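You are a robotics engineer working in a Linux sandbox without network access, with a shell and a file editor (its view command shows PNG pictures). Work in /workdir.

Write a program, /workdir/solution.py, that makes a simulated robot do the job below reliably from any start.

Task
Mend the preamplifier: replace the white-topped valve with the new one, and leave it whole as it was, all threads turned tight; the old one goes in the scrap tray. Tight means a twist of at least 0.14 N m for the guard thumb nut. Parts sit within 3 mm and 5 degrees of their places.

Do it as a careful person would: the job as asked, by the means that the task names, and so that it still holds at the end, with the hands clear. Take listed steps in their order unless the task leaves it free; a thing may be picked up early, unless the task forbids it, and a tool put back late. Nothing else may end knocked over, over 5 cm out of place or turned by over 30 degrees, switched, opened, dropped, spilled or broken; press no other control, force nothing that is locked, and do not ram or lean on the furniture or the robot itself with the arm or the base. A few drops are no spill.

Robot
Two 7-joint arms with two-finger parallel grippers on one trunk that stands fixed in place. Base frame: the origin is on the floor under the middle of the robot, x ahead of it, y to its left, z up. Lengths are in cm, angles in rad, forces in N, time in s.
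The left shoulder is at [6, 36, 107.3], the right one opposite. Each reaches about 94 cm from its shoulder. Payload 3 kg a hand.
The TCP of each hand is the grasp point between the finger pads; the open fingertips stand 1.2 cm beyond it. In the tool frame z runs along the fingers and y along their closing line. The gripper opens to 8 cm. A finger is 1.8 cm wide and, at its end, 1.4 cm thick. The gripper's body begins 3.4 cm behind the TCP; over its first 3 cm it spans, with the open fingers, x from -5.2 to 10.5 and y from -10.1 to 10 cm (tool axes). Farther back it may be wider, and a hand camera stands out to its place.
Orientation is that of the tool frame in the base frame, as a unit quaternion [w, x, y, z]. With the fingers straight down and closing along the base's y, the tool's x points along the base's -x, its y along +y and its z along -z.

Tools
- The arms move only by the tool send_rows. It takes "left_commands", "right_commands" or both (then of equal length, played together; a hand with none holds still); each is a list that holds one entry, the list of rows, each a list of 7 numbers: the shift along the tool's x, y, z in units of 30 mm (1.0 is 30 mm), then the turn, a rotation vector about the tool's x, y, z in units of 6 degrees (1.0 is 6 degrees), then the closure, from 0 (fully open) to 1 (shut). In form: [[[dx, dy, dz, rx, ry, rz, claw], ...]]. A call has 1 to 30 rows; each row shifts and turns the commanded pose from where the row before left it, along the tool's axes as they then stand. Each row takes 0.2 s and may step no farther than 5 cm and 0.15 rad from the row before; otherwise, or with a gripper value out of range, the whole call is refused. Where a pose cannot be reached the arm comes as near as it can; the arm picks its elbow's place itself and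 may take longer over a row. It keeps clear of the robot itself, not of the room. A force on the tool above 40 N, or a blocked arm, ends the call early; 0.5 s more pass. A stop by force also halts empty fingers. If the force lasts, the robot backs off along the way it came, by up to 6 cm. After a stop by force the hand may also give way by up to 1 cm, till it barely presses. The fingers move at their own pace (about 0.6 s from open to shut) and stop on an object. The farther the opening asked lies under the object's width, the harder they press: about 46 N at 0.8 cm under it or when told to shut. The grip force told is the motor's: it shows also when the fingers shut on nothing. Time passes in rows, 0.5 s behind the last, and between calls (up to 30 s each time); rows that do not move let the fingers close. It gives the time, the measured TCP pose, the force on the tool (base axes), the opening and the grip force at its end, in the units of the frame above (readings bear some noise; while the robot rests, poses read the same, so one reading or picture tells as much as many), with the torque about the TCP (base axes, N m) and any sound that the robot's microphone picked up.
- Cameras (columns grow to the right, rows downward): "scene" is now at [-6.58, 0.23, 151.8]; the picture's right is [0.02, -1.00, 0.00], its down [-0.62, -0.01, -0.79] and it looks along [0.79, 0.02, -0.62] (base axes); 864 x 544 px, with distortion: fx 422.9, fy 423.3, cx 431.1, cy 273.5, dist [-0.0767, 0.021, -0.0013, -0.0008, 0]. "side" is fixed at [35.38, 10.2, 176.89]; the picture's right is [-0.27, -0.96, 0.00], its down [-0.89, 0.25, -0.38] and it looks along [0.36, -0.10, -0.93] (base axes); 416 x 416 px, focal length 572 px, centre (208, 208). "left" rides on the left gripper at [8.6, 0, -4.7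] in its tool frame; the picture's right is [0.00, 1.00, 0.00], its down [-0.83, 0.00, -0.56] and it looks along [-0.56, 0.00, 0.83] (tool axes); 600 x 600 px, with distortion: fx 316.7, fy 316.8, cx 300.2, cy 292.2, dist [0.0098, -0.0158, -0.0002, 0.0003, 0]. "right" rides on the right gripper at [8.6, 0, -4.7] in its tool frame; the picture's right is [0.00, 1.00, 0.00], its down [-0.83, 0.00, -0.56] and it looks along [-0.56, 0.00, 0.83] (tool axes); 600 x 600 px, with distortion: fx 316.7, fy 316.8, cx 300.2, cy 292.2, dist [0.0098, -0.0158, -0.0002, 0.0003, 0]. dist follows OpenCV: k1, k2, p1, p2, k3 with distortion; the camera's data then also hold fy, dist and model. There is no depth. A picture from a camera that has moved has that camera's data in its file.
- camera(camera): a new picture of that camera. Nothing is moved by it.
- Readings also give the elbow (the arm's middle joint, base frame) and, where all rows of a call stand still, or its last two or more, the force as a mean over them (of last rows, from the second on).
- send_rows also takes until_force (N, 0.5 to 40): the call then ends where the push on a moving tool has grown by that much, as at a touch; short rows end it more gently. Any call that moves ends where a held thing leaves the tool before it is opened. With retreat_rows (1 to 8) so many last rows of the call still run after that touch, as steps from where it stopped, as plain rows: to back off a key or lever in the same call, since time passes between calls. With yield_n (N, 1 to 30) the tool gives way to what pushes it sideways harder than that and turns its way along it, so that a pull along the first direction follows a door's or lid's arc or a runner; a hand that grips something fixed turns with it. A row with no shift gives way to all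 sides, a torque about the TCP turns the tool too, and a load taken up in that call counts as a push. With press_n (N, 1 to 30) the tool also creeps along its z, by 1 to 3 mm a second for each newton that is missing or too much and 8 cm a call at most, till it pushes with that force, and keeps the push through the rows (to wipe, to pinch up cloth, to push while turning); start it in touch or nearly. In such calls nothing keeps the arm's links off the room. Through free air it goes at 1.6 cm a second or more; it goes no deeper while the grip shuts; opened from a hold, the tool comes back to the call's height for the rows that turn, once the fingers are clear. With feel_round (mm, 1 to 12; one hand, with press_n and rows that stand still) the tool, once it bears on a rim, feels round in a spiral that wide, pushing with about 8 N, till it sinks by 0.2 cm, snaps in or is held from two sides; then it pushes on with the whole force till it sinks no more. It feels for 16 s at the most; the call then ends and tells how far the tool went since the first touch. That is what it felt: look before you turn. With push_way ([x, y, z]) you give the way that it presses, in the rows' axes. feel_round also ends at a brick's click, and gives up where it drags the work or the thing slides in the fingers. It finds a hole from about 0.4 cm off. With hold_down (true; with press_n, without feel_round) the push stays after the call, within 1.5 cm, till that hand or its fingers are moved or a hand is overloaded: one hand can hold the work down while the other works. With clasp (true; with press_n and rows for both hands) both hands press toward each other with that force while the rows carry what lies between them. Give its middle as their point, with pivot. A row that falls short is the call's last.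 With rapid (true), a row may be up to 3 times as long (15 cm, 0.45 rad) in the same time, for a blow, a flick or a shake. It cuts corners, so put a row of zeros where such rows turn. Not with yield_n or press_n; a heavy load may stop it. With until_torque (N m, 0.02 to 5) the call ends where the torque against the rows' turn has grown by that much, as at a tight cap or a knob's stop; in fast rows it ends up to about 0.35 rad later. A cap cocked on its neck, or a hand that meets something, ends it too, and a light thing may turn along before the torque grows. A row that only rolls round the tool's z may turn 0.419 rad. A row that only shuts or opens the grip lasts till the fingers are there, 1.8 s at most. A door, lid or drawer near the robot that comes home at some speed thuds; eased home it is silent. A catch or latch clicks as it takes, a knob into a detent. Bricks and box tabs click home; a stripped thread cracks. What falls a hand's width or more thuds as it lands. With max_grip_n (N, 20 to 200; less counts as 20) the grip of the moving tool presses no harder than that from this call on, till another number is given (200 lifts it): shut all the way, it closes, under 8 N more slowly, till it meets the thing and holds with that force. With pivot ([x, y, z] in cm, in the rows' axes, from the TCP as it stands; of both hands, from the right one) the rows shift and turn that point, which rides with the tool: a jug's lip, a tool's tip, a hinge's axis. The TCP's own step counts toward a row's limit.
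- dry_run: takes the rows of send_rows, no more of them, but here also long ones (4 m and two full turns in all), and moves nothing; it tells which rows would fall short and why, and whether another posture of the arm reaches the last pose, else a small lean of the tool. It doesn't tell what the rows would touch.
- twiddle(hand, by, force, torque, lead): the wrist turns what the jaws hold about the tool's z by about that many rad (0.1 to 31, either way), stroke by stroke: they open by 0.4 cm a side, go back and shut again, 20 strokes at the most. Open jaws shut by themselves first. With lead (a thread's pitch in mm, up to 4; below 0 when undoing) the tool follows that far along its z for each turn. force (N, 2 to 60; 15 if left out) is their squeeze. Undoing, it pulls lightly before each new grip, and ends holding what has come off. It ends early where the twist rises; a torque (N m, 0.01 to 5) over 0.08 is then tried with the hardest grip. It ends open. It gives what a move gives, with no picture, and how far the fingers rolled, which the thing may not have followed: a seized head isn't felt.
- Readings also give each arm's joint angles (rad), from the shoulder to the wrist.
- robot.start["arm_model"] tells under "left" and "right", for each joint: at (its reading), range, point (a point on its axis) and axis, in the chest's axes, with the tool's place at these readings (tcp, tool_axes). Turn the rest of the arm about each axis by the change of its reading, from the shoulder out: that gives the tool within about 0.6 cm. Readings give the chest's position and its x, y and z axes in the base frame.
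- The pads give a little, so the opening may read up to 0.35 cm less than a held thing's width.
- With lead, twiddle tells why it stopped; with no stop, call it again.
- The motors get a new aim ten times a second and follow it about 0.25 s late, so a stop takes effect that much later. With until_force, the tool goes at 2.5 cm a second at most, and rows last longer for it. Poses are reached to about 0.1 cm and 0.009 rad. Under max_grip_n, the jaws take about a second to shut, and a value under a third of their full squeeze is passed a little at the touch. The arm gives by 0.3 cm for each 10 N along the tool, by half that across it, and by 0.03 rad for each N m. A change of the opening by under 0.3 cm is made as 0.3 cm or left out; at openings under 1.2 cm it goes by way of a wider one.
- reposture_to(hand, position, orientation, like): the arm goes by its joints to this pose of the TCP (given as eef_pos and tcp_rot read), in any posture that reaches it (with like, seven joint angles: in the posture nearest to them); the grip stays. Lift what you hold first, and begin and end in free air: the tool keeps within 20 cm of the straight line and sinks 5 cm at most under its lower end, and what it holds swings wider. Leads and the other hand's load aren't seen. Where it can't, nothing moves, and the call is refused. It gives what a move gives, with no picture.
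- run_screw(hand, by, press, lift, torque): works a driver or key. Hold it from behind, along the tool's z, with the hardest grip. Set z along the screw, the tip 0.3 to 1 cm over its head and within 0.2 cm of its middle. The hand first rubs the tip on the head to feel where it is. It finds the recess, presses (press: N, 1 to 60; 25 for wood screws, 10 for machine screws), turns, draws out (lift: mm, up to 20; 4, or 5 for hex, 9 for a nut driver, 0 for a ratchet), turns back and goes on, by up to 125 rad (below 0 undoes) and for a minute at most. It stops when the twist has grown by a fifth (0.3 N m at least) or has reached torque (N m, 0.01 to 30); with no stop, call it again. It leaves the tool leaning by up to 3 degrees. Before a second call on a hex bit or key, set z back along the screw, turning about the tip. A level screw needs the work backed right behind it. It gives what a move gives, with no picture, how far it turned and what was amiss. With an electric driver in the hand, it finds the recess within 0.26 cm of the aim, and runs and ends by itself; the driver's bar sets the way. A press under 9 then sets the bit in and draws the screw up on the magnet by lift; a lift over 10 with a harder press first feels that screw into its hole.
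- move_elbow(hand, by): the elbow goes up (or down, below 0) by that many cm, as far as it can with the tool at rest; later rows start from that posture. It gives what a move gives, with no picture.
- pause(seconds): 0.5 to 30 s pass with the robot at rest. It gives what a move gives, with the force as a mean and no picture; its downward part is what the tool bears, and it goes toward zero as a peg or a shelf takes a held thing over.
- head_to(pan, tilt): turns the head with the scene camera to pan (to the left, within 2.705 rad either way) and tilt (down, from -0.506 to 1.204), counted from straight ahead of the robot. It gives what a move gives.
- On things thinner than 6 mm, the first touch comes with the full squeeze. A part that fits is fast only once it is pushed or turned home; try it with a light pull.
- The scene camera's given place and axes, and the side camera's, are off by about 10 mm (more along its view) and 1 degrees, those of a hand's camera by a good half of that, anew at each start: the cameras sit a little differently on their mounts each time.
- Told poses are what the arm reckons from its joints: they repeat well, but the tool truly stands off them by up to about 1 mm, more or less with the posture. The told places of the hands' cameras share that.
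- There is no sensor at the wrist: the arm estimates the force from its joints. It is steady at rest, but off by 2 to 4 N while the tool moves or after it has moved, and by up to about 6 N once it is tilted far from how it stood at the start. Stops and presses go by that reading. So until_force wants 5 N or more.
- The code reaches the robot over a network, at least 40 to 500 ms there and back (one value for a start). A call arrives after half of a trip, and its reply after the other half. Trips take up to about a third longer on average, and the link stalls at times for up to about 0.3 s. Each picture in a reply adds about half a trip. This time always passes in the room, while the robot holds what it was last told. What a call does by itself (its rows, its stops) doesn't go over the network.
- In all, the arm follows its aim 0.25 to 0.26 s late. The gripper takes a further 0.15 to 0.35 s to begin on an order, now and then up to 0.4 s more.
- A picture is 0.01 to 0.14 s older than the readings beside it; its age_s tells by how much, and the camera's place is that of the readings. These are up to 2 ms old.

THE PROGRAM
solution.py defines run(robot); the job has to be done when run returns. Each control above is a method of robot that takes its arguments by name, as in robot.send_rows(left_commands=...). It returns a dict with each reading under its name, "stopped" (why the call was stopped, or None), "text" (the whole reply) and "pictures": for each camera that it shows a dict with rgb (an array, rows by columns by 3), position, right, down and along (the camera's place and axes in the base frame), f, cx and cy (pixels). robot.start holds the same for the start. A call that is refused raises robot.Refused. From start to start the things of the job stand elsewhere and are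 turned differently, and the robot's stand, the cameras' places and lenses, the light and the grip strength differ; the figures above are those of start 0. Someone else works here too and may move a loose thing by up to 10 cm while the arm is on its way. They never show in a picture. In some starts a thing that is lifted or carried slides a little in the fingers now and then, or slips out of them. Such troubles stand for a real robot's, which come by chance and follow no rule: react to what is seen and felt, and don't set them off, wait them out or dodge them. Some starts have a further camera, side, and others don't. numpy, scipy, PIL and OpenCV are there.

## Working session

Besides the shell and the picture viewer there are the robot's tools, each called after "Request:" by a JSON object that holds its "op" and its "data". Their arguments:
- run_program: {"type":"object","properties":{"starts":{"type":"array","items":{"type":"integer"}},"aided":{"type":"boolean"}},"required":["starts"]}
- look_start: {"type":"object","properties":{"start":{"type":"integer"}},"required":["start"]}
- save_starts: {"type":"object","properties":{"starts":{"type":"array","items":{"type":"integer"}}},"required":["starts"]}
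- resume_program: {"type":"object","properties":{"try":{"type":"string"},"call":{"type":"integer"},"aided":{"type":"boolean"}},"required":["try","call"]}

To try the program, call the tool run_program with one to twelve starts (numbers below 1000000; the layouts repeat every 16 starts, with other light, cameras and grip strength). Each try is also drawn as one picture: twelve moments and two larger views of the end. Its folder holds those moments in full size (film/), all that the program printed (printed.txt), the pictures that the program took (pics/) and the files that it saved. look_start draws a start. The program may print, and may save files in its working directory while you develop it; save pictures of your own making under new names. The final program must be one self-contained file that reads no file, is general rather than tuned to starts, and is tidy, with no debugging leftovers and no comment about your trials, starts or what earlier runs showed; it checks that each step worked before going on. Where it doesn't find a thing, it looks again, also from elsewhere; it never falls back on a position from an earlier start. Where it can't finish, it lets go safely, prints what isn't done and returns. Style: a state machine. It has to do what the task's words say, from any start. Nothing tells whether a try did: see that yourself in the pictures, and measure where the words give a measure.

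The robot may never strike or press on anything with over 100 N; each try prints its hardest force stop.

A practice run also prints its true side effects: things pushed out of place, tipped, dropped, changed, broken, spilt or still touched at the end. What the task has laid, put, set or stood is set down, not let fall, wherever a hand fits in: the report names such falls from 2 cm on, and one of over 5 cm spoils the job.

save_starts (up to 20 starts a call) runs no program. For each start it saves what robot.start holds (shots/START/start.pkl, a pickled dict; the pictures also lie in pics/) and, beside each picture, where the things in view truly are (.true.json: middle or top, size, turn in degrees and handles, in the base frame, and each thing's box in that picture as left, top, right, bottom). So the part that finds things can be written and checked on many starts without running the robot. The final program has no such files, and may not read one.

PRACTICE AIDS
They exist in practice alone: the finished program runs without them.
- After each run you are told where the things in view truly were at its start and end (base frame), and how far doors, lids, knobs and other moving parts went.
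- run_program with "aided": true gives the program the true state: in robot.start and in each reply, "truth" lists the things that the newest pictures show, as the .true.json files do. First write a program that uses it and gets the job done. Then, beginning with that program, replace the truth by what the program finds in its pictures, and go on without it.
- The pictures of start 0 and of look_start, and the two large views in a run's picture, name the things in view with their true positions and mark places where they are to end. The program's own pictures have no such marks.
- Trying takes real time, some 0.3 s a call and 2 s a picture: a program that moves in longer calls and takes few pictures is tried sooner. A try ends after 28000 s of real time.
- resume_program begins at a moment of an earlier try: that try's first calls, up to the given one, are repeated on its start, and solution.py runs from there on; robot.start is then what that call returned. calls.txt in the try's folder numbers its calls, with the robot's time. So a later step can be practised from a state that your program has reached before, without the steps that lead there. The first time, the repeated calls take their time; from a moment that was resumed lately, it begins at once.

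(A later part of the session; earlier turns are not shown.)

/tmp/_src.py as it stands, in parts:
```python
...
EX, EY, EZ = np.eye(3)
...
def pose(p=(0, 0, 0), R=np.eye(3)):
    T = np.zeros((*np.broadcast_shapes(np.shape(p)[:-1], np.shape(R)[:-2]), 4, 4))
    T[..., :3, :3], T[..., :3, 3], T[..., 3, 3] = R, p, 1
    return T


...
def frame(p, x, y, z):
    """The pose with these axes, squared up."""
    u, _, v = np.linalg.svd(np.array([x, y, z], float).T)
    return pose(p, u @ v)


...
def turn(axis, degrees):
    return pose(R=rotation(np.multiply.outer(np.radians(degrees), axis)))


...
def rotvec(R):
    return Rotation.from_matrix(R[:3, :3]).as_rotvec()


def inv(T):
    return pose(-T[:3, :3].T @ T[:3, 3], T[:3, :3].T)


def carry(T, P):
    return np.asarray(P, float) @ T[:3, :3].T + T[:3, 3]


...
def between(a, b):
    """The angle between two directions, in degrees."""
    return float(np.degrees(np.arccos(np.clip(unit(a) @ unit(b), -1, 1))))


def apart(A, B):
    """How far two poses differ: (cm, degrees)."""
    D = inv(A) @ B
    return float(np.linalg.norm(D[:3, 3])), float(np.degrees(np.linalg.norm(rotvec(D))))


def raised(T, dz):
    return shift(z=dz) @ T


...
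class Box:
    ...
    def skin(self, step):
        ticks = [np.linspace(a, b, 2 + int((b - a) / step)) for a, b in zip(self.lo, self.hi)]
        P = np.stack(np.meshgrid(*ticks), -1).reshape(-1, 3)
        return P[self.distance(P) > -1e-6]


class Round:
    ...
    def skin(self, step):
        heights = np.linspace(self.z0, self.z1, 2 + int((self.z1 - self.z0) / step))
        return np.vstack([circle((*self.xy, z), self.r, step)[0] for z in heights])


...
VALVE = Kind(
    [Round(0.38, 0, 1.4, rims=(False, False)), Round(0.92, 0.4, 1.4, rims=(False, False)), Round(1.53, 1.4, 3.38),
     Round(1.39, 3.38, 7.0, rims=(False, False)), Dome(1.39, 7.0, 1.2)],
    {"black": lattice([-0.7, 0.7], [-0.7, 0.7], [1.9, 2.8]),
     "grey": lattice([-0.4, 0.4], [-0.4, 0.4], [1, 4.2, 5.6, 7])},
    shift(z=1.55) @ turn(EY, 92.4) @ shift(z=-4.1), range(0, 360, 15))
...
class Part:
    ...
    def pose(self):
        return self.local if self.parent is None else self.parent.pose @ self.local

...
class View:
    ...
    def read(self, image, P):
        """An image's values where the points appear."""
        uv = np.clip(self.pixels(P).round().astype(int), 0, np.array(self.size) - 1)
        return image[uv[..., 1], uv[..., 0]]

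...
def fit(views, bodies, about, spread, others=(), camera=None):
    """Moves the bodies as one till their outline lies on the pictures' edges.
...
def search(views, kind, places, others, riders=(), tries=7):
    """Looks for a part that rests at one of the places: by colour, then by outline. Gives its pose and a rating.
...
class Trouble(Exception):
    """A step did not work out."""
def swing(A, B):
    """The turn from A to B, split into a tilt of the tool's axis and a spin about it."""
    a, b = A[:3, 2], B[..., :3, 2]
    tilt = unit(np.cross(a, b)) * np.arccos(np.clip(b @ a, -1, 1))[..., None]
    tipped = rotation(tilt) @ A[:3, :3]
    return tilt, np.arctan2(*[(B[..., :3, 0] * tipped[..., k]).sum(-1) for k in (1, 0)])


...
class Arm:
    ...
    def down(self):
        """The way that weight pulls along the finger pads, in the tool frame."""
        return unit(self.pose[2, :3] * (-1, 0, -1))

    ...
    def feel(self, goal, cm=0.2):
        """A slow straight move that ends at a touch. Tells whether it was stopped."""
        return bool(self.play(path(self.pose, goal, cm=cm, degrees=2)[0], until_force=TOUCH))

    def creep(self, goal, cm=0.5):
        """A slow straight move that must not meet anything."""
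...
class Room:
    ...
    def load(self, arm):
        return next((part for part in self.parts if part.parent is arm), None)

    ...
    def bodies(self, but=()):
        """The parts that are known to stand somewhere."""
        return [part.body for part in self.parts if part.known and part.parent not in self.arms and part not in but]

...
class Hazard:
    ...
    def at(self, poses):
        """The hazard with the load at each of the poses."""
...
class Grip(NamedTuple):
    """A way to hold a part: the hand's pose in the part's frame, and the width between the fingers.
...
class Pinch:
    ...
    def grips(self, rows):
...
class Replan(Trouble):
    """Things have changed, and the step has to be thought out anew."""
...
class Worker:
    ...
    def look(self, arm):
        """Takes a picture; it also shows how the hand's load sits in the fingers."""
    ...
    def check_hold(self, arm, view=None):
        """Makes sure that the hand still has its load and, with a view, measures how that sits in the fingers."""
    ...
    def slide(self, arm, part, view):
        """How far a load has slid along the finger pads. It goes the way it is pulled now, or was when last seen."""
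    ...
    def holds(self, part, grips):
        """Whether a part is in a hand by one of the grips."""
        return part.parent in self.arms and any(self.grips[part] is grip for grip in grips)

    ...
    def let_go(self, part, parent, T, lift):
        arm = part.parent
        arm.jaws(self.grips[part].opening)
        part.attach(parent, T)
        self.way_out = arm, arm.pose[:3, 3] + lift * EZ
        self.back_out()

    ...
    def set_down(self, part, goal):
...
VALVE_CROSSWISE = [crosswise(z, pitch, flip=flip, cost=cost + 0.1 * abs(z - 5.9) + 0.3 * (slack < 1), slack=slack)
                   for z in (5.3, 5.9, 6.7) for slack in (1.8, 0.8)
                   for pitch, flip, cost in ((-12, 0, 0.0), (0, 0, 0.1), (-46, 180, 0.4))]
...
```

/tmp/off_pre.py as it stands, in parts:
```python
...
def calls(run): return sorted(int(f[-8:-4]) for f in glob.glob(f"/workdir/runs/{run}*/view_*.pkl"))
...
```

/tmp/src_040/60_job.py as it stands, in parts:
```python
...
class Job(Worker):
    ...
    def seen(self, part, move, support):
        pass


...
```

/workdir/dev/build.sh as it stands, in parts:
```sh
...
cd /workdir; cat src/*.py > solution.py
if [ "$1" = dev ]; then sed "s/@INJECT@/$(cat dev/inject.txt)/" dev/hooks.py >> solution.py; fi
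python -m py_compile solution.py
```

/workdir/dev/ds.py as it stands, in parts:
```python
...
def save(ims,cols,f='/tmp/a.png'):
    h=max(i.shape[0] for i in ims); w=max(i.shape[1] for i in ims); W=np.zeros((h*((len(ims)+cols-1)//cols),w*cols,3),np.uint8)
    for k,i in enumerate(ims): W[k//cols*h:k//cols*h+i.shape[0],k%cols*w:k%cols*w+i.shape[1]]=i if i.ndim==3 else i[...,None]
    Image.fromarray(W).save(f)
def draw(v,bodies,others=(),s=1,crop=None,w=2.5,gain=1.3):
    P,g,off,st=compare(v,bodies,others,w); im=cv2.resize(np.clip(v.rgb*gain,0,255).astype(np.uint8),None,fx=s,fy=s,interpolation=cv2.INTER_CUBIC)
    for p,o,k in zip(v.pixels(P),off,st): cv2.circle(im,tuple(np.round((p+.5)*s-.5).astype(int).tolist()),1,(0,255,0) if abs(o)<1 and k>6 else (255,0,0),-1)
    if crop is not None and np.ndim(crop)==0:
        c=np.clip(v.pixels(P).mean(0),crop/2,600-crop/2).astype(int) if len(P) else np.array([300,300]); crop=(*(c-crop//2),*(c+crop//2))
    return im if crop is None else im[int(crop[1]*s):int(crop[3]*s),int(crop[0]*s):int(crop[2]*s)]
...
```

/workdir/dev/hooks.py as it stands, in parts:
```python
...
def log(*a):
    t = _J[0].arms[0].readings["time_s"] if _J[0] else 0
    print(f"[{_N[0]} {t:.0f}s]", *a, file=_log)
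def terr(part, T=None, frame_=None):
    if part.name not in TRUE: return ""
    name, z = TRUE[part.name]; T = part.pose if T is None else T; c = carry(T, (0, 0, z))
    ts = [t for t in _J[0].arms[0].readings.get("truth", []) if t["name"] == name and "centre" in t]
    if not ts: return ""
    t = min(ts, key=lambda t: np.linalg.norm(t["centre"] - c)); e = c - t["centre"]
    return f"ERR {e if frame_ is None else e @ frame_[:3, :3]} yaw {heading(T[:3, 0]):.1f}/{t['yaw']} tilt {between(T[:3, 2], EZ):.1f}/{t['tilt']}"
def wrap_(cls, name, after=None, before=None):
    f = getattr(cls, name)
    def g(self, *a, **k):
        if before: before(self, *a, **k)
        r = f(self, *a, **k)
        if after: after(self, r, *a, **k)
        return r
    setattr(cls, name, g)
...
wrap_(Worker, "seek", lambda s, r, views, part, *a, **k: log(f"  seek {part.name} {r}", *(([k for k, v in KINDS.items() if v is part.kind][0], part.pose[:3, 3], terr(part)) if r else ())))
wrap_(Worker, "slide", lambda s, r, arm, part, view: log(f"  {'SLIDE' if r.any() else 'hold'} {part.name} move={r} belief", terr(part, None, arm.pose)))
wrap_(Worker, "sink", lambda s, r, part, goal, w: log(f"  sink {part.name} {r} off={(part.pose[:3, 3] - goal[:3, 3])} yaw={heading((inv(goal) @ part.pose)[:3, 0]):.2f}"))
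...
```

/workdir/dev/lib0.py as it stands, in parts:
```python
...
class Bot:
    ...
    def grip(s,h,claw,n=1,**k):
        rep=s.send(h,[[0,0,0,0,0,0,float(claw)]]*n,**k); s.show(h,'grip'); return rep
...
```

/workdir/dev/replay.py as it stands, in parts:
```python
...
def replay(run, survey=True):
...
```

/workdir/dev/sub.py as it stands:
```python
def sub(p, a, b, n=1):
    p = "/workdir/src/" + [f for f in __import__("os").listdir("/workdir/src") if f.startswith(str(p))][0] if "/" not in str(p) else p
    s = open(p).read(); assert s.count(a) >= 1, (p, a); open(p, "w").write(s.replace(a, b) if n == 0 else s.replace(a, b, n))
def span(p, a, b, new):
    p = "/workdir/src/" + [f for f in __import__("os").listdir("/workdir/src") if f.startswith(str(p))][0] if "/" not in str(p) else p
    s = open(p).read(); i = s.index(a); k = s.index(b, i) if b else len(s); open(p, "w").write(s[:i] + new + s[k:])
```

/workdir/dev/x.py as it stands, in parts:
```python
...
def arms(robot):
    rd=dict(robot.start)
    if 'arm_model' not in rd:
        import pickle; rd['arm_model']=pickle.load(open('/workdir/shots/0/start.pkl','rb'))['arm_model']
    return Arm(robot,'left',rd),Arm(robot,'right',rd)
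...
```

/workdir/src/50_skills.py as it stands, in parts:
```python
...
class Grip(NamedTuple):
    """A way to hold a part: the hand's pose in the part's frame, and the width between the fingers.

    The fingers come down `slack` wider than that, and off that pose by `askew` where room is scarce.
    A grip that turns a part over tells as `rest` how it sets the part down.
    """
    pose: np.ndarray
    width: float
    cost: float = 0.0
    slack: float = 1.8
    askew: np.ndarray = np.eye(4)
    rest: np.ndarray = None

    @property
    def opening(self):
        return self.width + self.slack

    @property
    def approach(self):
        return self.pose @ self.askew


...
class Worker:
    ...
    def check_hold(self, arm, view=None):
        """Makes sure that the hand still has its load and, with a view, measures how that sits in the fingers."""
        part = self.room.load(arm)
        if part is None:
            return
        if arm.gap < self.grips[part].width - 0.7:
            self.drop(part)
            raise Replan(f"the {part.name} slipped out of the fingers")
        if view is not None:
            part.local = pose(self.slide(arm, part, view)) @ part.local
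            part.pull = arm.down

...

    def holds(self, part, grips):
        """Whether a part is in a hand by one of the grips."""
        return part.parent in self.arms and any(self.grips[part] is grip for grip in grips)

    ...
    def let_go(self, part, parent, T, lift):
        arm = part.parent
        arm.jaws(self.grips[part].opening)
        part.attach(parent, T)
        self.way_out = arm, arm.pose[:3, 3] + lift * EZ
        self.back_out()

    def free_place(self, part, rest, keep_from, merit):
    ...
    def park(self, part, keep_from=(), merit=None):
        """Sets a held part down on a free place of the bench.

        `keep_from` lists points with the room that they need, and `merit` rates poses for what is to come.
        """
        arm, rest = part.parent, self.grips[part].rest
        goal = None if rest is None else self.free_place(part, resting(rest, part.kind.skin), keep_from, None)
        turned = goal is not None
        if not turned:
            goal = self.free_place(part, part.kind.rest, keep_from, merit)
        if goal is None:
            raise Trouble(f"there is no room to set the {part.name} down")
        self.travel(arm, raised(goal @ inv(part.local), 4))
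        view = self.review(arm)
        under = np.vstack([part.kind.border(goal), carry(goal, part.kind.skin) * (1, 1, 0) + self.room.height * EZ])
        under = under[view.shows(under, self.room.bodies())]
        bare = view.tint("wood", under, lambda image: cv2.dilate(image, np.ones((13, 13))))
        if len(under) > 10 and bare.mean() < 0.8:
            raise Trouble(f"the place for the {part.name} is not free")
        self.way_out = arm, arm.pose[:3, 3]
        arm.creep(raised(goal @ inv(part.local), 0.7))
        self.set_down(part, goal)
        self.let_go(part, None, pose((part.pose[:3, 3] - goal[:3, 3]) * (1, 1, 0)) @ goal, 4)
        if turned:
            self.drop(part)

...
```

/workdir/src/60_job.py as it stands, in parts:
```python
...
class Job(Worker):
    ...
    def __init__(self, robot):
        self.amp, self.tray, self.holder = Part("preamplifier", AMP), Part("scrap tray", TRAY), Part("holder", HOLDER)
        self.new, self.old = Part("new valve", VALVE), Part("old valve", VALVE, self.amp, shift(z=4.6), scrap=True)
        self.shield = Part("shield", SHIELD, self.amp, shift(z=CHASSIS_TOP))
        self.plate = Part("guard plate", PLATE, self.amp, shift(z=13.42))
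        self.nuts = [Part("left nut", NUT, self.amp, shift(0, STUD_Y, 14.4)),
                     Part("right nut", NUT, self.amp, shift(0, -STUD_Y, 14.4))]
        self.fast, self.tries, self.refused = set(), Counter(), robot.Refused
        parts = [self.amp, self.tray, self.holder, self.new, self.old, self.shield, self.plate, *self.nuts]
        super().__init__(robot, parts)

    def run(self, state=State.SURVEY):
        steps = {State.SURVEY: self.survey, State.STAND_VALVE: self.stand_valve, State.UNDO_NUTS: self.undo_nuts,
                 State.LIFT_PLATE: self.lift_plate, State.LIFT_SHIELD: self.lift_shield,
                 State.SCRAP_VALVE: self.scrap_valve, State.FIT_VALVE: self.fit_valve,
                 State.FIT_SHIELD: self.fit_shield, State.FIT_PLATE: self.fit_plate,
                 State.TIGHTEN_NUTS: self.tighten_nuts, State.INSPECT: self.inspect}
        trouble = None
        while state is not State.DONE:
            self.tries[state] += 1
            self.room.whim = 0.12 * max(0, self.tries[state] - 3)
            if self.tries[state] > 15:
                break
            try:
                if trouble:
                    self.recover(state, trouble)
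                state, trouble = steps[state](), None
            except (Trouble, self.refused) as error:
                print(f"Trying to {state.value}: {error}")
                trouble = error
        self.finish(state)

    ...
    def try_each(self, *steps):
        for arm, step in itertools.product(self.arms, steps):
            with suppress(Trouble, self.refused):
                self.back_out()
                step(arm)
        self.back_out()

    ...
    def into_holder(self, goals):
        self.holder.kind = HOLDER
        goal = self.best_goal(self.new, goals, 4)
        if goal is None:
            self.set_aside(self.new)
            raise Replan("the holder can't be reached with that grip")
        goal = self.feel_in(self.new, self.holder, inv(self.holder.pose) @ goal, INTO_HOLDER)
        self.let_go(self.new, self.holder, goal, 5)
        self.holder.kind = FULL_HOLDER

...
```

```bash
cd /workdir; cat > dev/swing.py <<'EOF'
exec(open("/workdir/dev/replay.py").read())
import time
def case125(n):
    j, pic = replay("046_start125", False); d = pickle.load(open("/tmp/125.pkl", "rb")); L = j.arms[0]
    for p in j.room.parts:
        p.local = d["parts"][p.name]; p.lost = False
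    j.room.height, j.room.corners, j.room.wood, j.room.clutter = d["room"]; L.camera.fix, L.camera.wood = d["fix"], d["wood"]
    j.new.parent, j.new.local = L, d["local"]; j.grips[j.new] = VALVE_CROSSWISE[d["k"]]
    pic("060_left", 2.67); j.new.pull = L.down
    v = pic(n + "_left", 2.67); v.masks.append(j.arms[1].body)
    return j, L, v
def table(j, arm, v, part, angles, slides=(0, 0.7)):
    rows = []
    for s in slides:
        row = []
        for a in angles:
            G = pose(s * part.pull) @ turn(EY, a)
            move, sup = fit([v], [(part.kind.shapes, arm.pose @ G @ part.local)], arm.pose @ G, (0.25, 0.1, 0.25, 1.5, 5, 1.5), j.room.bodies())
            D = inv(arm.pose) @ move @ arm.pose @ G
            row.append((sup, np.degrees(rotvec(D))[1], D))
        print(f"  s={s}", " ".join(f"{a:.0f}:{sup:.2f}" for sup, a, _ in row)); rows += row
    return rows
EOF
cat > /tmp/r4.py <<'EOF'
exec(open("/workdir/dev/swing.py").read())
ims = []
for n in ("060", "066", "072"):
    j, L, v = case125(n); print(n, j.new.pull, L.down, j.slide(L, j.new, v))
    t = time.time(); rows = table(j, L, v, j.new, range(-24, 97, 12)); print(time.time() - t)
    D = max(rows, key=lambda r: r[0])[2]; print(D[:3,3])
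    ims += [draw(v, [j.new.body], s=1.5, crop=(170,320,430,600)), draw(v, [(VALVE.shapes, L.pose @ D @ j.new.local)], s=1.5, crop=(170,320,430,600))]
save(ims, 6)
EOF
OMP_NUM_THREADS=1 timeout 500 python /tmp/r4.py
```

```text
060 [ 0.25 -0.    0.97] [ 0.25 -0.    0.97] [0. 0. 0.]
  s=0 -16:0.33 -2:0.67 -1:0.74 9:0.67 26:0.50 34:0.23 45:0.30 59:0.25 71:0.20 82:0.24 99:0.22
  s=0.7 -15:0.41 -9:0.41 -7:0.43 8:0.62 27:0.66 27:0.64 40:0.28 59:0.12 70:0.08 83:0.08 96:0.11
0.4449634552001953
[ 0.23 -0.01 -0.19]
066 [ 0.25 -0.    0.97] [-0.98 -0.    0.21] [0. 0. 0.]
  s=0 -24:0.28 -14:0.33 -2:0.16 8:0.18 31:0.44 42:0.30 49:0.28 64:0.37 69:0.41 81:0.35 94:0.26
  s=0.7 -21:0.13 -10:0.25 0:0.33 13:0.74 21:0.46 36:0.58 44:0.35 61:0.34 66:0.29 85:0.23 97:0.21
0.43467020988464355
[ 0.26 -0.04  0.78]
072 [ 0.25 -0.    0.97] [-0.98 -0.    0.2 ] [0. 0. 0.]
  s=0 -30:0.48 -6:0.24 -0:0.24 11:0.17 30:0.27 47:0.28 55:0.29 61:0.34 67:0.29 83:0.29 97:0.28
  s=0.7 -24:0.32 -3:0.26 -5:0.25 14:0.49 21:0.36 37:0.50 41:0.44 60:0.33 70:0.33 87:0.29 96:0.20
0.447096586227417
[ 0.38 -0.09  0.86]
```

View /tmp/a.png

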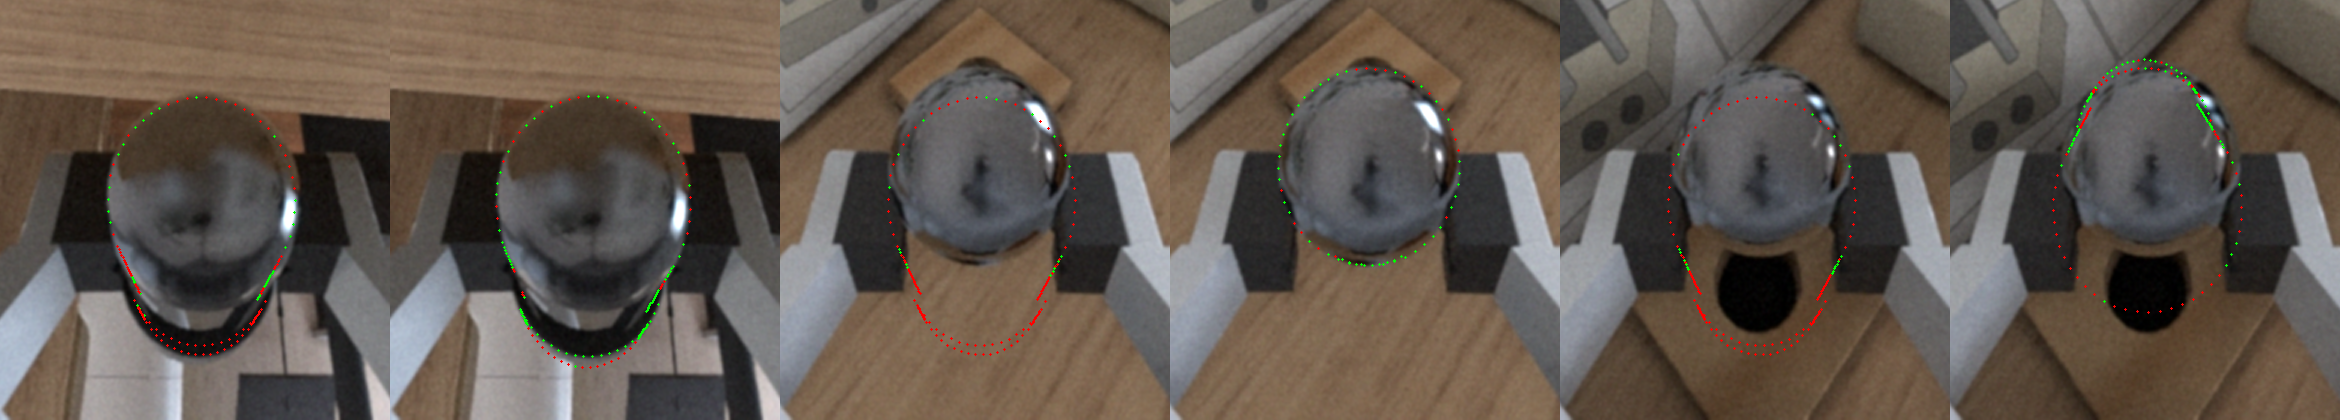

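```bash
cd /workdir; cat > /tmp/r5.py <<'EOF'
exec(open("/workdir/dev/swing.py").read())
part_ = int(sys.argv[1]); res = []
for d in sorted(glob.glob("/workdir/runs/04[1-3]*"))[part_::2]:
    run = d.split("/")[-1]; pull = {}
    for c in calls(run):
        s = pickle.load(open(f"{d}/view_{c:04d}.pkl", "rb"))
        held = [n for n, p in s["parts"].items() if p[0] == s["arm"] and p[4]]
        if not held or "valve" not in held[0]: pull = {}; continue
        j, arm, v = at(run, c, False); part = j.room.load(arm); part.pull = pull.get(arm.name, arm.down); pull[arm.name] = arm.down
        if arm.gap < j.grips[part].width - 0.7: continue
        axes = frame((0, 0, 0), np.cross(EY, arm.down), EY, arm.down)
        ways = [arm.down] + [part.pull] * (between(arm.down, part.pull) > 20)
        sup0 = []
        for guess in [np.zeros(3), *(far * way for way in ways for far in (0.7, 1.4, 2.1))]:
            sup0.append(fit([v], [(part.kind.shapes, arm.pose @ pose(guess) @ part.local)], arm.pose @ pose(guess) @ axes, (0.1, 0.1, 0.3, 1.5, 1.5, 1.5), j.room.bodies())[1])
        lever = carry(part.local, (0, 0, 3.8)); best = (0, 0, 0); 
        for way in ways:
            torque = np.cross(lever, way)[1]
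            for a in np.sign(torque) * np.array([12, 24, 36, 50]) if abs(torque) > 0.6 else ():
                for far in (0.2, 0.7):
                    G = pose(far * way) @ turn(EY, a)
                    move, sup = fit([v], [(part.kind.shapes, arm.pose @ G @ part.local)], arm.pose @ G, (0.25, 0.1, 0.25, 1.5, 5, 1.5), j.room.bodies())
                    D = inv(arm.pose) @ move @ arm.pose @ G
                    best = max(best, (sup, np.degrees(rotvec(D))[1], far))
        g = j.grips[part].pose
        kind = "axial" if g[2,2] < -0.99 else "base" if abs(g[2,3] - 2.4) < 0.01 else f"cross z{g[2,3]:.1f} p{g[2,2]:.1f}"
        print(run, c, part.name, kind, f"gap {arm.gap} sup0 {sup0[0]:.2f} slid {max(sup0[1:]):.2f} swing {best[0]:.2f} a={best[1]:.0f} far={best[2]}", flush=True)
EOF
(OMP_NUM_THREADS=1 timeout 560 python /tmp/r5.py 0 > /tmp/r5a.txt &  OMP_NUM_THREADS=1 timeout 560 python /tmp/r5.py 1 > /tmp/r5b.txt; wait); cat /tmp/r5a.txt /tmp/r5b.txt | sort > /tmp/r5.txt; wc -l /tmp/r5.txt; python - <<'EOF'
import re, numpy as np
rows=[(l.strip(), *map(float, re.search(r"sup0 (\S+) slid (\S+) swing (\S+)", l).groups())) for l in open("/tmp/r5.txt")]
for kind in ("axial","base","cross"):
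    r=np.array([x[1:] for x in rows if kind in x[0]]); print(kind, len(r), np.percentile(r[:,0],[0,5,25,50,75,100]), np.percentile(r[:,2]-np.maximum(r[:,0],r[:,1]-.12),[0,50,75,95,100]))
for x in rows:
    if x[1] < 0.3 or x[3] - max(x[1], x[2]-.12) > 0.12: print(x[0])
EOF
```

```text
231 /tmp/r5.txt
axial 98 [0.46   0.5085 0.58   0.645  0.69   0.78  ] [-0.78   -0.625  -0.535   0.1015  0.24  ]
base 46 [0.51   0.535  0.5925 0.67   0.71   0.79  ] [-0.18  -0.025  0.01   0.095  0.15 ]
cross 87 [0.09  0.505 0.645 0.71  0.775 0.9  ] [-0.87 -0.02  0.07  0.16  0.6 ]
041_start103 140 old valve axial gap 2.7 sup0 0.50 slid 0.54 swing 0.70 a=8 far=0.2
041_start105 45 new valve cross z1.9 p0.3 gap 3.07 sup0 0.64 slid 0.39 swing 0.82 a=14 far=0.2
041_start106 69 new valve cross z5.9 p-0.2 gap 2.69 sup0 0.15 slid 0.29 swing 0.77 a=29 far=0.7
041_start106 74 new valve cross z5.9 p-0.2 gap 2.69 sup0 0.11 slid 0.23 swing 0.00 a=0 far=0
041_start106 78 new valve cross z5.9 p-0.2 gap 2.69 sup0 0.09 slid 0.30 swing 0.00 a=0 far=0
041_start106 82 new valve cross z5.9 p-0.2 gap 2.69 sup0 0.20 slid 0.23 swing 0.00 a=0 far=0
041_start110 46 new valve cross z5.9 p-0.2 gap 2.66 sup0 0.60 slid 0.59 swing 0.75 a=30 far=0.7
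042_start118 68 new valve cross z5.9 p0.0 gap 2.67 sup0 0.67 slid 0.50 swing 0.80 a=33 far=0.2
042_start134 45 new valve cross z1.1 p0.4 gap 3.05 sup0 0.83 slid 0.84 swing 0.97 a=12 far=0.2
042_start134 68 new valve cross z5.9 p0.0 gap 2.66 sup0 0.65 slid 0.46 swing 0.78 a=37 far=0.7
043_start113 146 old valve axial gap 2.72 sup0 0.50 slid 0.55 swing 0.68 a=8 far=0.2
043_start113 48 new valve cross z6.7 p-0.2 gap 2.67 sup0 0.79 slid 0.65 swing 0.94 a=25 far=0.2
043_start114 47 new valve cross z5.9 p-0.2 gap 2.68 sup0 0.55 slid 0.55 swing 0.69 a=4 far=0.7
043_start115 144 old valve axial gap 2.71 sup0 0.46 slid 0.50 swing 0.67 a=7 far=0.2
043_start115 149 old valve base gap 3.04 sup0 0.57 slid 0.63 swing 0.72 a=7 far=0.2
043_start117 65 new valve cross z5.9 p-0.2 gap 2.66 sup0 0.67 slid 0.44 swing 0.86 a=22 far=0.2
043_start119 161 old valve axial gap 2.7 sup0 0.51 slid 0.50 swing 0.75 a=7 far=0.2
043_start121 45 new valve cross z1.6 p0.3 gap 3.05 sup0 0.58 slid 0.59 swing 0.74 a=6 far=0.7
043_start121 47 new valve cross z1.6 p0.3 gap 3.05 sup0 0.54 slid 0.46 swing 0.83 a=7 far=0.2
043_start121 63 new valve cross z6.7 p0.0 gap 2.67 sup0 0.65 slid 0.69 swing 0.81 a=36 far=0.2
```

```bash
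cd /workdir; sed -n '/^\[62 /,/^\[112 /p' runs/041_start106/log.txt | cut -c1-150 | grep -v "camera  " | head -75; cat runs/041_start106/printed.txt
```

```text
[62 112s]     l send_rows 10  p=[69.26 34.2  84.1 ] yaw=-0.8 lean=14.7 F=[-1.9 -0.1  0.6] Mz=0.07 gap=2.66 q=[-0.33  0.55  0.33  2.07 -0.47  0.32  0.3
[63 114s]     l send_rows 3  p=[69.37 34.16 85.65] yaw=-0.8 lean=14.7 F=[-3.   0.6  1.6] Mz=0.03 gap=2.66 q=[-0.35  0.52  0.35  2.07 -0.45  0.35  0.33
[64 114s]   hold new valve move=[0. 0. 0.] belief 
[65 119s]     l send_rows 15  p=[72.32 32.97 87.71] yaw=59.2 lean=46.1 F=[-1.2 -1.6  0.3] Mz=0.14 gap=2.69 q=[-0.96  0.88  1.    2.1   0.21  0.07  0.6
[66 121s]     l move_elbow  {'by': 25} p=[72.33 32.94 87.71] yaw=59.3 lean=46.0 F=[-1.4 -1.2 -1.2] Mz=0.13 gap=2.69 q=[-0.27  0.54  0.29  1.97  1.38  
[67 124s]     l send_rows 12  p=[72.71 25.29 89.95] yaw=122.5 lean=77.6 F=[ 0.1 -2.6  1.3] Mz=0.17 gap=2.69 q=[-0.45  0.65  0.45  1.95  1.76  0.9   0.
[67 124s]   vantage holder [-3.85  5.84  0.  ]
[68 126s]     l send_rows 5  p=[68.79 31.15 89.9 ] yaw=122.5 lean=77.6 F=[ 1.  -4.9  0.1] Mz=0.12 gap=2.69 q=[-0.55  0.57  0.41  2.08  1.7   1.01  0.5
[69 126s]   hold new valve move=[0. 0. 0.] belief 
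[69 126s]   measure preamplifier sup=0.74 d=[-0.07  0.05  0.  ] at [71.07 10.16 79.99] 0.18 
[69 126s]   measure holder sup=0.94 d=[-0.13  0.17  0.  ] at [72.68 25.27 79.99] 33.15 
[69 126s]   measure holder sup=0.94 d=[-0.  0.  0.] at [72.68 25.27 79.99] 33.14 
[70 128s]     l send_rows 5  p=[72.65 25.39 90.03] yaw=123.1 lean=78.1 F=[-0.9 -2.8 -1.4] Mz=0.12 gap=2.69 q=[-0.45  0.65  0.45  1.95  1.76  0.91  0.5
[71 129s]     l send_rows 2  p=[72.54 25.41 88.39] yaw=124.3 lean=77.4 F=[-0.1 -2.8  0. ] Mz=0.23 gap=2.69 q=[-0.44  0.68  0.44  1.94  1.76  0.9   0.5
[72 131s]     l send_rows 13 {'until_force': 6.0} p=[72.56 25.45 87.99] yaw=124.3 lean=77.4 F=[-0.8 -3.3  1.9] Mz=0.36 gap=2.69 q=[-0.44  0.69  0.44  
[73 133s]     l send_rows 5 {'press_n': 8, 'push_way': [-0.9759070734271577, -0.004567502708391069, 0.2181387676545584]} p=[72.58 25.45 87.96] yaw=124
[74 133s]   hold new valve move=[0. 0. 0.] belief 
[75 150s]     l send_rows 2 {'press_n': 9, 'push_way': [-0.9771377357395926, -0.0032608934848147864, 0.21258224753582483], 'feel_round': 4} p=[72.64 2
[75 150s]   felt round [0.05, 0.04, -0.02]
[76 151s]     l send_rows 11 {'until_force': 6.0} p=[72.58 25.41 87.98] yaw=123.1 lean=77.6 F=[ 0.7 -2.8  2.2] Mz=0.22 gap=2.69 q=[-0.44  0.69  0.44  
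[77 153s]     l send_rows 5 {'press_n': 8, 'push_way': [-0.9767245196714546, 0.0009955928025437988, 0.2144952714339835]} p=[72.53 25.4  87.96] yaw=122
[78 153s]   hold new valve move=[0. 0. 0.] belief 
[79 168s]     l send_rows 2 {'press_n': 9, 'push_way': [-0.9778970356565935, 0.00255819493125109, 0.20907138324682584], 'feel_round': 4} p=[72.62 26.0
[79 168s]   felt round [0.09, 0.62, -0.62]
[80 170s]     l send_rows 8 {'until_force': 6.0} p=[72.61 26.05 87.3 ] yaw=127.2 lean=77.8 F=[ 0.5 -1.3  1.3] Mz=0.18 gap=2.69 q=[-0.44  0.71  0.42  1
[81 171s]     l send_rows 5 {'press_n': 8, 'push_way': [-0.9772284645693315, -0.01895343963717594, 0.2113416550550008]} p=[72.63 26.06 87.27] yaw=127.
[82 171s]   hold new valve move=[0. 0. 0.] belief 
[83 189s]     l send_rows 2 {'press_n': 9, 'push_way': [-0.9785718498260219, -0.018944176055289197, 0.20503232165115803], 'feel_round': 4} p=[72.71 25
[83 189s]   felt round [0.08, -0.13, -0.33]
[83 189s]   sink new valve True off=[-0.05  0.56  0.34] yaw=-0.59
[83 189s]   let go new valve [72.64 25.83 80.93] [72.68 25.27 80.59]
[84 191s]     l send_rows 1  p=[72.65 25.84 86.96] yaw=127.7 lean=76.2 F=[-1.6 -2.4 -0.5] Mz=0.25 gap=4.58 q=[-0.42  0.7   0.42  1.92  1.73  0.9   0.5
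[85 193s]     l send_rows 6  p=[72.62 25.56 91.68] yaw=128.3 lean=76.7 F=[-1.  -2.7 -1. ] Mz=0.25 gap=4.58 q=[-0.44  0.6   0.44  1.96  1.73  0.9   0.5
[85 193s] STATE UNDO_NUTS
[85 193s]   choose left nut ('left', array([0. , 0. , 1.6]), array([ 0.,  0., -1.]))
[86 194s]     l send_rows 1  p=[72.63 25.56 91.68] yaw=128.3 lean=76.7 F=[-1.2 -2.6 -1.1] Mz=0.26 gap=3.89 q=[-0.44  0.6   0.44  1.96  1.73  0.9   0.5
[87 203s]     l send_rows 30  p=[71.64 19.04 99.94] yaw=-67.6 lean=26.0 F=[-1.1  0.2  1.9] Mz=0.11 gap=3.89 q=[-0.08  0.35  0.31  1.91  0.39  0.61 -1.
[88 207s]     l send_rows 16  p=[ 71.03  15.76 100.04] yaw=-164.7 lean=0.2 F=[-1.3  0.7  2.9] Mz=0.06 gap=3.89 q=[-0.04  0.5   0.41  1.6  -0.22  1.09 
[89 207s]   measure preamplifier sup=0.69 d=[ 0.13 -0.07 -0.  ] at [71.2  10.08 79.99] 0.29 
[89 207s]   measure holder sup=0.33 d=[-0.    0.35  0.  ] at [72.68 25.63 79.99] 32.35 
[89 207s]   measure left nut sup=0.91 d=[-0.01  0.02  0.  ] at [71.16 15.7  94.39] 0.29 
[90 208s]     l send_rows 2  p=[71.16 15.76 99.98] yaw=-164.6 lean=0.4 F=[-0.3  0.5  1.5] Mz=0.06 gap=3.89 q=[-0.04  0.51  0.41  1.59 -0.23  1.09 -2.4
[91 211s]     l send_rows 9 {'until_force': 6.0} p=[71.17 15.64 95.96] yaw=-164.6 lean=0.1 F=[-0.7  0.2  3.2] Mz=0.12 gap=3.89 q=[-0.03  0.55  0.4   1
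[92 211s]   measure left nut sup=0.81 d=[0.08 0.03 0.  ] at [71.24 15.73 94.39] 0.29 
[93 264s]     l twiddle  {'by': -12.5, 'force': 20, 'torque': 0.5, 'lead': -0.8} p=[71.17 15.62 96.16] yaw=11.6 lean=0.9 F=[-0.4 -0.8  2.2] Mz=-0.01 g
[94 325s]     l twiddle  {'by': -12.5, 'force': 20, 'torque': 0.5, 'lead': -0.8} p=[71.11 15.64 96.28] yaw=8.8 lean=1.2 F=[-1.4 -0.8  1.8] Mz=0.07 gap
[95 385s]     l twiddle  {'by': -12.5, 'force': 20, 'torque': 0.5, 'lead': -0.8} p=[71.14 15.65 96.44] yaw=5.5 lean=1.4 F=[-1.3 -1.3  0.4] Mz=-0.01 ga
[96 404s]     l twiddle  {'by': -12.5, 'force': 20, 'torque': 0.5, 'lead': -0.8} p=[71.12 15.64 96.9 ] yaw=85.7 lean=1.5 F=[-1.6 -0.8  0.6] Mz=0.10 ga
[97 404s]     l send_rows 1  p=[71.12 15.65 97.  ] yaw=85.7 lean=1.5 F=[-1.9 -0.6 -0.1] Mz=0.04 gap=1.92 q=[ 0.44  0.51 -0.17  1.63  0.13  1.01  1.72]
[98 407s]     l send_rows 10  p=[71.13 15.67 99.39] yaw=85.7 lean=1.5 F=[-1.  -0.2  1.2] Mz=-0.03 gap=1.92 q=[ 0.44  0.48 -0.17  1.61  0.12  1.06  1.7
[99 408s]     l send_rows 2  p=[71.12 15.65 99.95] yaw=85.7 lean=1.6 F=[-1.5  0.7  1.6] Mz=0.00 gap=1.92 q=[ 0.44  0.47 -0.17  1.6   0.12  1.07  1.73]
[100 408s]   SLIDE left nut move=[ 0.01  0.   -0.28] belief 
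[101 413s]     l send_rows 10  p=[69.31 34.07 85.51] yaw=75.0 lean=0.2 F=[-1.6 -1.1  1.4] Mz=0.06 gap=1.92 q=[ 0.21  0.55 -0.19  1.89  0.15  0.71  1.2
[102 413s]   hold left nut move=[0. 0. 0.] belief 
[103 415s]     l send_rows 8 {'until_force': 6.0} p=[69.42 34.04 82.04] yaw=75.0 lean=0.1 F=[-0.9 -0.2  2.2] Mz=0.06 gap=1.92 q=[ 0.2   0.62 -0.17  1.
[104 417s]     l send_rows 10 {'until_force': 6.0} p=[69.39 34.03 81.55] yaw=75.0 lean=0.1 F=[-1.6  0.7  4. ] Mz=0.00 gap=1.92 q=[ 0.2   0.63 -0.17  1
[104 417s]   let go left nut [69.39 34.02 80.13] [69.39 34.02 79.99]
[105 418s]     l send_rows 1  p=[69.38 34.03 81.54] yaw=75.0 lean=0.1 F=[-1.5  0.8  3.7] Mz=-0.01 gap=3.82 q=[ 0.2   0.63 -0.17  1.88  0.17  0.64  1.2
[106 420s]     l send_rows 5  p=[69.38 34.05 85.55] yaw=75.0 lean=0.3 F=[-2.3 -0.2  2.1] Mz=-0.04 gap=3.82 q=[ 0.21  0.55 -0.19  1.89  0.15  0.72  1.2
[106 420s]   choose right nut ('left', array([0. , 0. , 1.6]), array([ 0.,  0., -1.]))
[107 421s]     l send_rows 1  p=[69.37 34.05 85.53] yaw=75.0 lean=0.3 F=[-2.2 -0.3  2.2] Mz=-0.05 gap=3.82 q=[ 0.21  0.55 -0.19  1.89  0.15  0.72  1.2
[108 425s]     l send_rows 14  p=[ 71.22   4.52 100.12] yaw=30.1 lean=0.3 F=[-2.7  0.5  3.6] Mz=0.04 gap=3.82 q=[ 0.44  0.61  0.01  1.36 -0.01  1.16  
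[109 425s]   measure preamplifier sup=0.72 d=[-0.05  0.03  0.  ] at [71.15 10.12 79.99] 0.23 
[109 425s]   measure right nut sup=0.84 d=[ 0.01 -0.    0.  ] at [71.19  4.51 94.39] 0.23 
[110 428s]     l send_rows 10 {'until_force': 6.0} p=[71.18  4.59 95.96] yaw=30.2 lean=0.3 F=[-1.6  0.4  3.4] Mz=0.03 gap=3.82 q=[ 0.44  0.65  0.01  1
[111 428s]   measure right nut sup=0.85 d=[-0.   -0.01  0.  ] at [71.18  4.5  94.39] 0.23 
[112 488s]     l twiddle  {'by': -12.5, 'force': 20, 'torque': 0.5, 'lead': -0.8} p=[71.1   4.41 96.2 ] yaw=26.8 lean=0.3 F=[-0.6 -1.   2.4] Mz=0.11 g
Trying to fit the new valve: not where it was: the holder
The preamplifier is mended.
```

```bash
cd /workdir; sed -e 's/"valve" not in held\[0\]/"valve" in held[0]/; s/carry(part.local, (0, 0, 3.8))/carry(part.local, part.kind.skin.mean(0))/' /tmp/r5.py > /tmp/r6.py; (OMP_NUM_THREADS=1 timeout 560 python /tmp/r6.py 0 > /tmp/r6a.txt &  OMP_NUM_THREADS=1 timeout 560 python /tmp/r6.py 1 > /tmp/r6b.txt; wait); cat /tmp/r6a.txt /tmp/r6b.txt | sort > /tmp/r6.txt; python - <<'EOF'
import re, numpy as np
rows=[(l.strip(), *map(float, re.search(r"sup0 (\S+) slid (\S+) swing (\S+)", l).groups())) for l in open("/tmp/r6.txt")]
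for kind in ("nut","plate","shield"):
    r=np.array([x[1:] for x in rows if kind in x[0]]); print(kind, len(r), np.percentile(np.maximum(r[:,0], r[:,1]-.12),[0,2,5,25,50,75,100]))
for x in rows:
    if max(x[1], x[2]-.12) < 0.36: print(x[0])
EOF
```

```text
nut 199 [0.74   0.7596 0.79   0.865  0.9    0.94   1.    ]
plate 99 [0.4    0.4584 0.718  0.78   0.81   0.85   0.9   ]
shield 105 [0.36   0.3948 0.486  0.62   0.71   0.78   0.95  ]
```

```bash
cd /workdir; cat > /tmp/e2.py <<'EOF'
exec(open("dev/sub.py").read())
sub(50, '''    A grip that turns a part over tells as `rest` how it sets the part down.
''', '''    A grip that turns a part over tells as `rest` how it sets the part down.
    `doubt` is how far the part may be from where the grip is taken to hold it.
''')
sub(50, '''    rest: np.ndarray = None

''', '''    rest: np.ndarray = None
    doubt: float = 0.0

''')
span(50, "        if view is not None:\n            part.local = pose(self.slide", "    def holds(self", '''        if view is None:
            return
        pulls, part.pull = [arm.down] + [part.pull] * (between(arm.down, part.pull) > 20), arm.down
        support, slid = self.slide(arm, part, view, pulls)
        if support < 0.3:
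            better, T = self.pivot(arm, part, view, pulls)
            if better > max(support + 0.15, 0.4):
                part.pose = T
                self.grips[part] = Grip(inv(part.local), self.grips[part].width, slack=self.grips[part].slack, doubt=1.0)
                raise Replan(f"the {part.name} has swung round in the fingers")
        if support > 0.25:
            part.local = pose(slid) @ part.local

    def slide(self, arm, part, view, pulls):
        """How well the view bears out that a load has just slid along the finger pads, and how far it went.

        It goes the way it is pulled now, or was when last seen.
        """
        axes, finds = frame((0, 0, 0), np.cross(EY, arm.down), EY, arm.down), []
        for guess in [np.zeros(3), *(far * pull for pull in pulls for far in (0.7, 1.4, 2.1))]:
            about = arm.pose @ pose(guess) @ axes
            move, support = fit([view], [(part.kind.shapes, arm.pose @ pose(guess) @ part.local)], about,
                                (0.1, 0.1, 0.3, 1.5, 1.5, 1.5), self.room.bodies())
            slid = (inv(arm.pose @ axes) @ move @ about)[:3, 3]
            finds.append((support - 0.12 * guess.any(), carry(axes, slid * (np.abs(slid) > (0.35, np.inf, 0.22)))))
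        return max(finds, key=lambda found: found[0])

    def pivot(self, arm, part, view, pulls):
        """How well the view bears out that a load's heavy end has sunk as it slid, and the load's pose if so."""
        lever, finds = carry(part.local, part.kind.skin.mean(0)), []
        for pull, far, angle in itertools.product(pulls, (0.2, 0.7, 1.2), (12, 24, 36, 50, 65)):
            about = arm.pose @ pose(far * pull) @ turn(EY, np.copysign(angle, np.cross(lever, pull)[1]))
            move, support = fit([view], [(part.kind.shapes, about @ part.local)], about,
                                (0.25, 0.1, 0.25, 1.5, 5, 1.5), self.room.bodies())
            finds.append((support - angle / 700, move @ about @ part.local))
        return max(finds, key=lambda found: found[0])

''')
sub(50, '''        arm.creep(raised(goal @ inv(part.local), 0.7))
        self.set_down(part, goal)
''', '''        self.set_down(part, goal)
''')
sub(50, '''        arm = part.parent
        for _ in range(3):
            touched = arm.feel(raised(goal @ inv(part.local), -0.6), 0.15)
            self.check_hold(arm)
            if not touched or part.pose[2, 3] - goal[2, 3] < 0.3:
''', '''        arm, doubt = part.parent, self.grips[part].doubt
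        arm.creep(raised(goal @ inv(part.local), 0.7 + doubt))
        for _ in range(3):
            touched = arm.feel(raised(goal @ inv(part.local), -0.6), 0.15)
            self.check_hold(arm)
            if not touched or part.pose[2, 3] - goal[2, 3] < 0.3 + doubt:
''')
sub(60, '''        self.let_go(self.new, self.holder, goal, 5)
''', '''        self.look(self.new.parent)
        if self.new.pose[2, 3] > goal[2, 3] + 0.9:
            raise Trouble("the new valve stands on the holder, not in it")
        self.let_go(self.new, self.holder, goal, 5)
''')
sub("dev/hooks.py", '''wrap_(Worker, "slide", lambda s, r, arm, part, view: log(f"  {'SLIDE' if r.any() else 'hold'} {part.name} move={r} belief", terr(part, None, arm.pose)))''',
 '''wrap_(Worker, "slide", lambda s, r, arm, part, *a: log(f"  {'SLIDE' if r[1].any() else 'hold'} {part.name} sup={r[0]:.2f} move={r[1]} belief", terr(part, None, arm.pose)))
wrap_(Worker, "pivot", lambda s, r, arm, part, *a: log(f"  PIVOT {part.name} sup={r[0]:.2f} {apart(arm.pose, r[1] @ inv(part.local))}", terr(part, r[1], arm.pose)))''')
EOF
python /tmp/e2.py; grep -n "set_down\|\.grips\[" src/*.py | cut -c1-150; awk 'length > 120' src/*.py
```

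```text
src/50_skills.py:315:        if arm.gap < self.grips[part].width - 0.7:
src/50_skills.py:326:                self.grips[part] = Grip(inv(part.local), self.grips[part].width, slack=self.grips[part].slack, doubt=1.0)
src/50_skills.py:357:        return part.parent in self.arms and any(self.grips[part] is grip for grip in grips)
src/50_skills.py:361:        return np.linalg.norm((part.local @ self.grips[part].pose)[:3, 3])
src/50_skills.py:463:        self.grips[part], part.kind, part.pull = grip, part.kind.level, arm.down
src/50_skills.py:492:        rating = self.room.ease(arm, hands, self.grips[part].opening, lift, [self.other(arm)], joint_room)
src/50_skills.py:498:        arm.jaws(self.grips[part].opening)
src/50_skills.py:529:        arm, rest = part.parent, self.grips[part].rest
src/50_skills.py:544:        self.set_down(part, goal)
src/50_skills.py:549:    def set_down(self, part, goal):
src/50_skills.py:550:        arm, doubt = part.parent, self.grips[part].doubt
src/60_job.py:185:        upright = part and part.kind is VALVE and self.grips[part].pose[2, 2] < -0.99
src/60_job.py:280:        valve.pose = giver.pose @ inv(self.grips[valve].pose) if grip is VALVE_BY_TOP else valve.pose
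src/60_job.py:302:        opening = self.grips[valve].opening
src/60_job.py:341:        if self.has_slid(valve) > 0.7 and self.grips[valve] is not VALVE_BY_TOP:
src/60_job.py:344:        if self.grips[valve] is VALVE_BY_BASE:
src/60_job.py:390:        fingers = carry(inv(valve.local), skin(finger_shapes(self.grips[valve].opening), 9))
src/60_job.py:554:                    hand = nut.pose @ self.grips[nut].pose
src/60_job.py:555:                    arm.jaws(self.grips[nut].opening)
                self.grips[part] = Grip(inv(part.local), self.grips[part].width, slack=self.grips[part].slack, doubt=1.0)
```

```bash
cd /workdir; cat > /tmp/e3.py <<'EOF'
exec(open("dev/sub.py").read())
sub(50, '''                part.pose = T
                self.grips[part] = Grip(inv(part.local), self.grips[part].width, slack=self.grips[part].slack, doubt=1.0)
''', '''                part.pose, grip = T, self.grips[part]
                self.grips[part] = Grip(inv(part.local), grip.width, slack=grip.slack, doubt=1.0)
''')
sub(60, "self.fast, self.tries, self.refused = set(), Counter(), robot.Refused", "self.fast, self.tries, self.setbacks = set(), Counter(), (Trouble, robot.Refused, ValueError)")
sub(60, "except (Trouble, self.refused) as error", "except self.setbacks as error")
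sub(60, "suppress(Trouble, self.refused)", "suppress(*self.setbacks)", 0)
EOF
python /tmp/e3.py; grep -n refused src/*.py dev/hooks.py; cat > /tmp/r7.py <<'EOF'
exec(open("/workdir/dev/swing.py").read())
ims = []
def trial(tag, j, L, v):
    part = j.room.load(L); before = part.local; t = time.time()
    try: j.check_hold(L, v); r = "ok"
    except Replan as e: r = str(e)
    D = part.local @ inv(before); print(tag, r, D[:3,3], np.degrees(rotvec(D)), f"{time.time() - t:.1f}s", "tilt", between(part.pose[:3,2], EZ), carry(part.pose, (0,0,4.1)))
    ims.append(draw(v, [part.body], s=1.2, crop=(150,280,450,600)))
for n in ("060", "066", "072"): trial(n, *case125(n))
j, arm, v = at("041_start106", 64, False); pull = arm.down
for c in (69, 74, 78, 82):
    j, arm, v = at("041_start106", c, False); j.new.pull = pull; trial(c, j, arm, v)
save(ims, 7)
EOF
OMP_NUM_THREADS=1 timeout 500 python /tmp/r7.py; ls runs/040_start90/pics | sed -n 30,60p | tr '\n' ' '; cat dev/resume.txt; ls dev
```

```text
060 ok [-0. -0.  0.] [0. 0. 0.] 0.1s tilt 92.71790421168875 [69.03 39.39 85.37]
066 the new valve has swung round in the fingers [ 0.26 -0.04  0.78] [-0.   12.98 -0.1 ] 0.7s tilt 12.732590250174312 [71.68 35.92 88.  ]
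072 the new valve has swung round in the fingers [ 0.   -0.05 -0.22] [  0.04 -31.1   -0.28] 0.7s tilt 30.83079167091356 [74.88 32.23 85.41]
69 the new valve has swung round in the fingers [-0.06 -0.05  0.35] [ 0.02 27.53 -0.05] 0.7s tilt 27.479780801752153 [69.59 30.04 88.17]
74 the new valve has swung round in the fingers [-0.23 -0.02  0.06] [ 0.03 10.82  0.04] 0.7s tilt 10.857136663370998 [72.89 24.99 85.9 ]
78 the new valve has swung round in the fingers [-0.2  -0.02  0.08] [-0.04 12.02 -0.17] 0.7s tilt 12.262007961458352 [72.89 24.89 85.93]
82 the new valve has swung round in the fingers [-0.15 -0.    0.32] [ 0.   26.38  0.  ] 0.7s tilt 26.877578276424167 [73.3  24.93 85.45]
029_right.png 032_right.json 032_right.png 034_right.json 034_right.png 037_right.json 037_right.png 039_right.json 039_right.png 042_right.json 042_right.png 048_left.json 048_left.png 051_left.json 051_left.png 058_left.json 058_left.png 061_left.json 061_left.png 068_left.json 068_left.png 075_left.json 075_left.png 079_right.json 079_right.png 083_left.json 083_left.png 089_left.json 089_left.png 095_left.json 095_left.png 030_start48 192 x_topple.py
030_start54 34
041_start102 34
043_start123 275
arm_old.py
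build.sh
cal.pkl
conf.py
dropdata.py
dropsim.py
ds.py
exp.py
geo_fit.py
hooks.py
inject.txt
kin.py
lg.sh
lib0.py
mc.py
mcjudge.py
mclay.py
mcold.py
mcreal.py
mk.py
mont.py
off.py
plan.py
replay.py
resume.txt
slides.py
st
sub.py
swing.py
t_hold.py
things.pkl
v.py
vis.py
x.py
x_drag.py
x_topple.py
```

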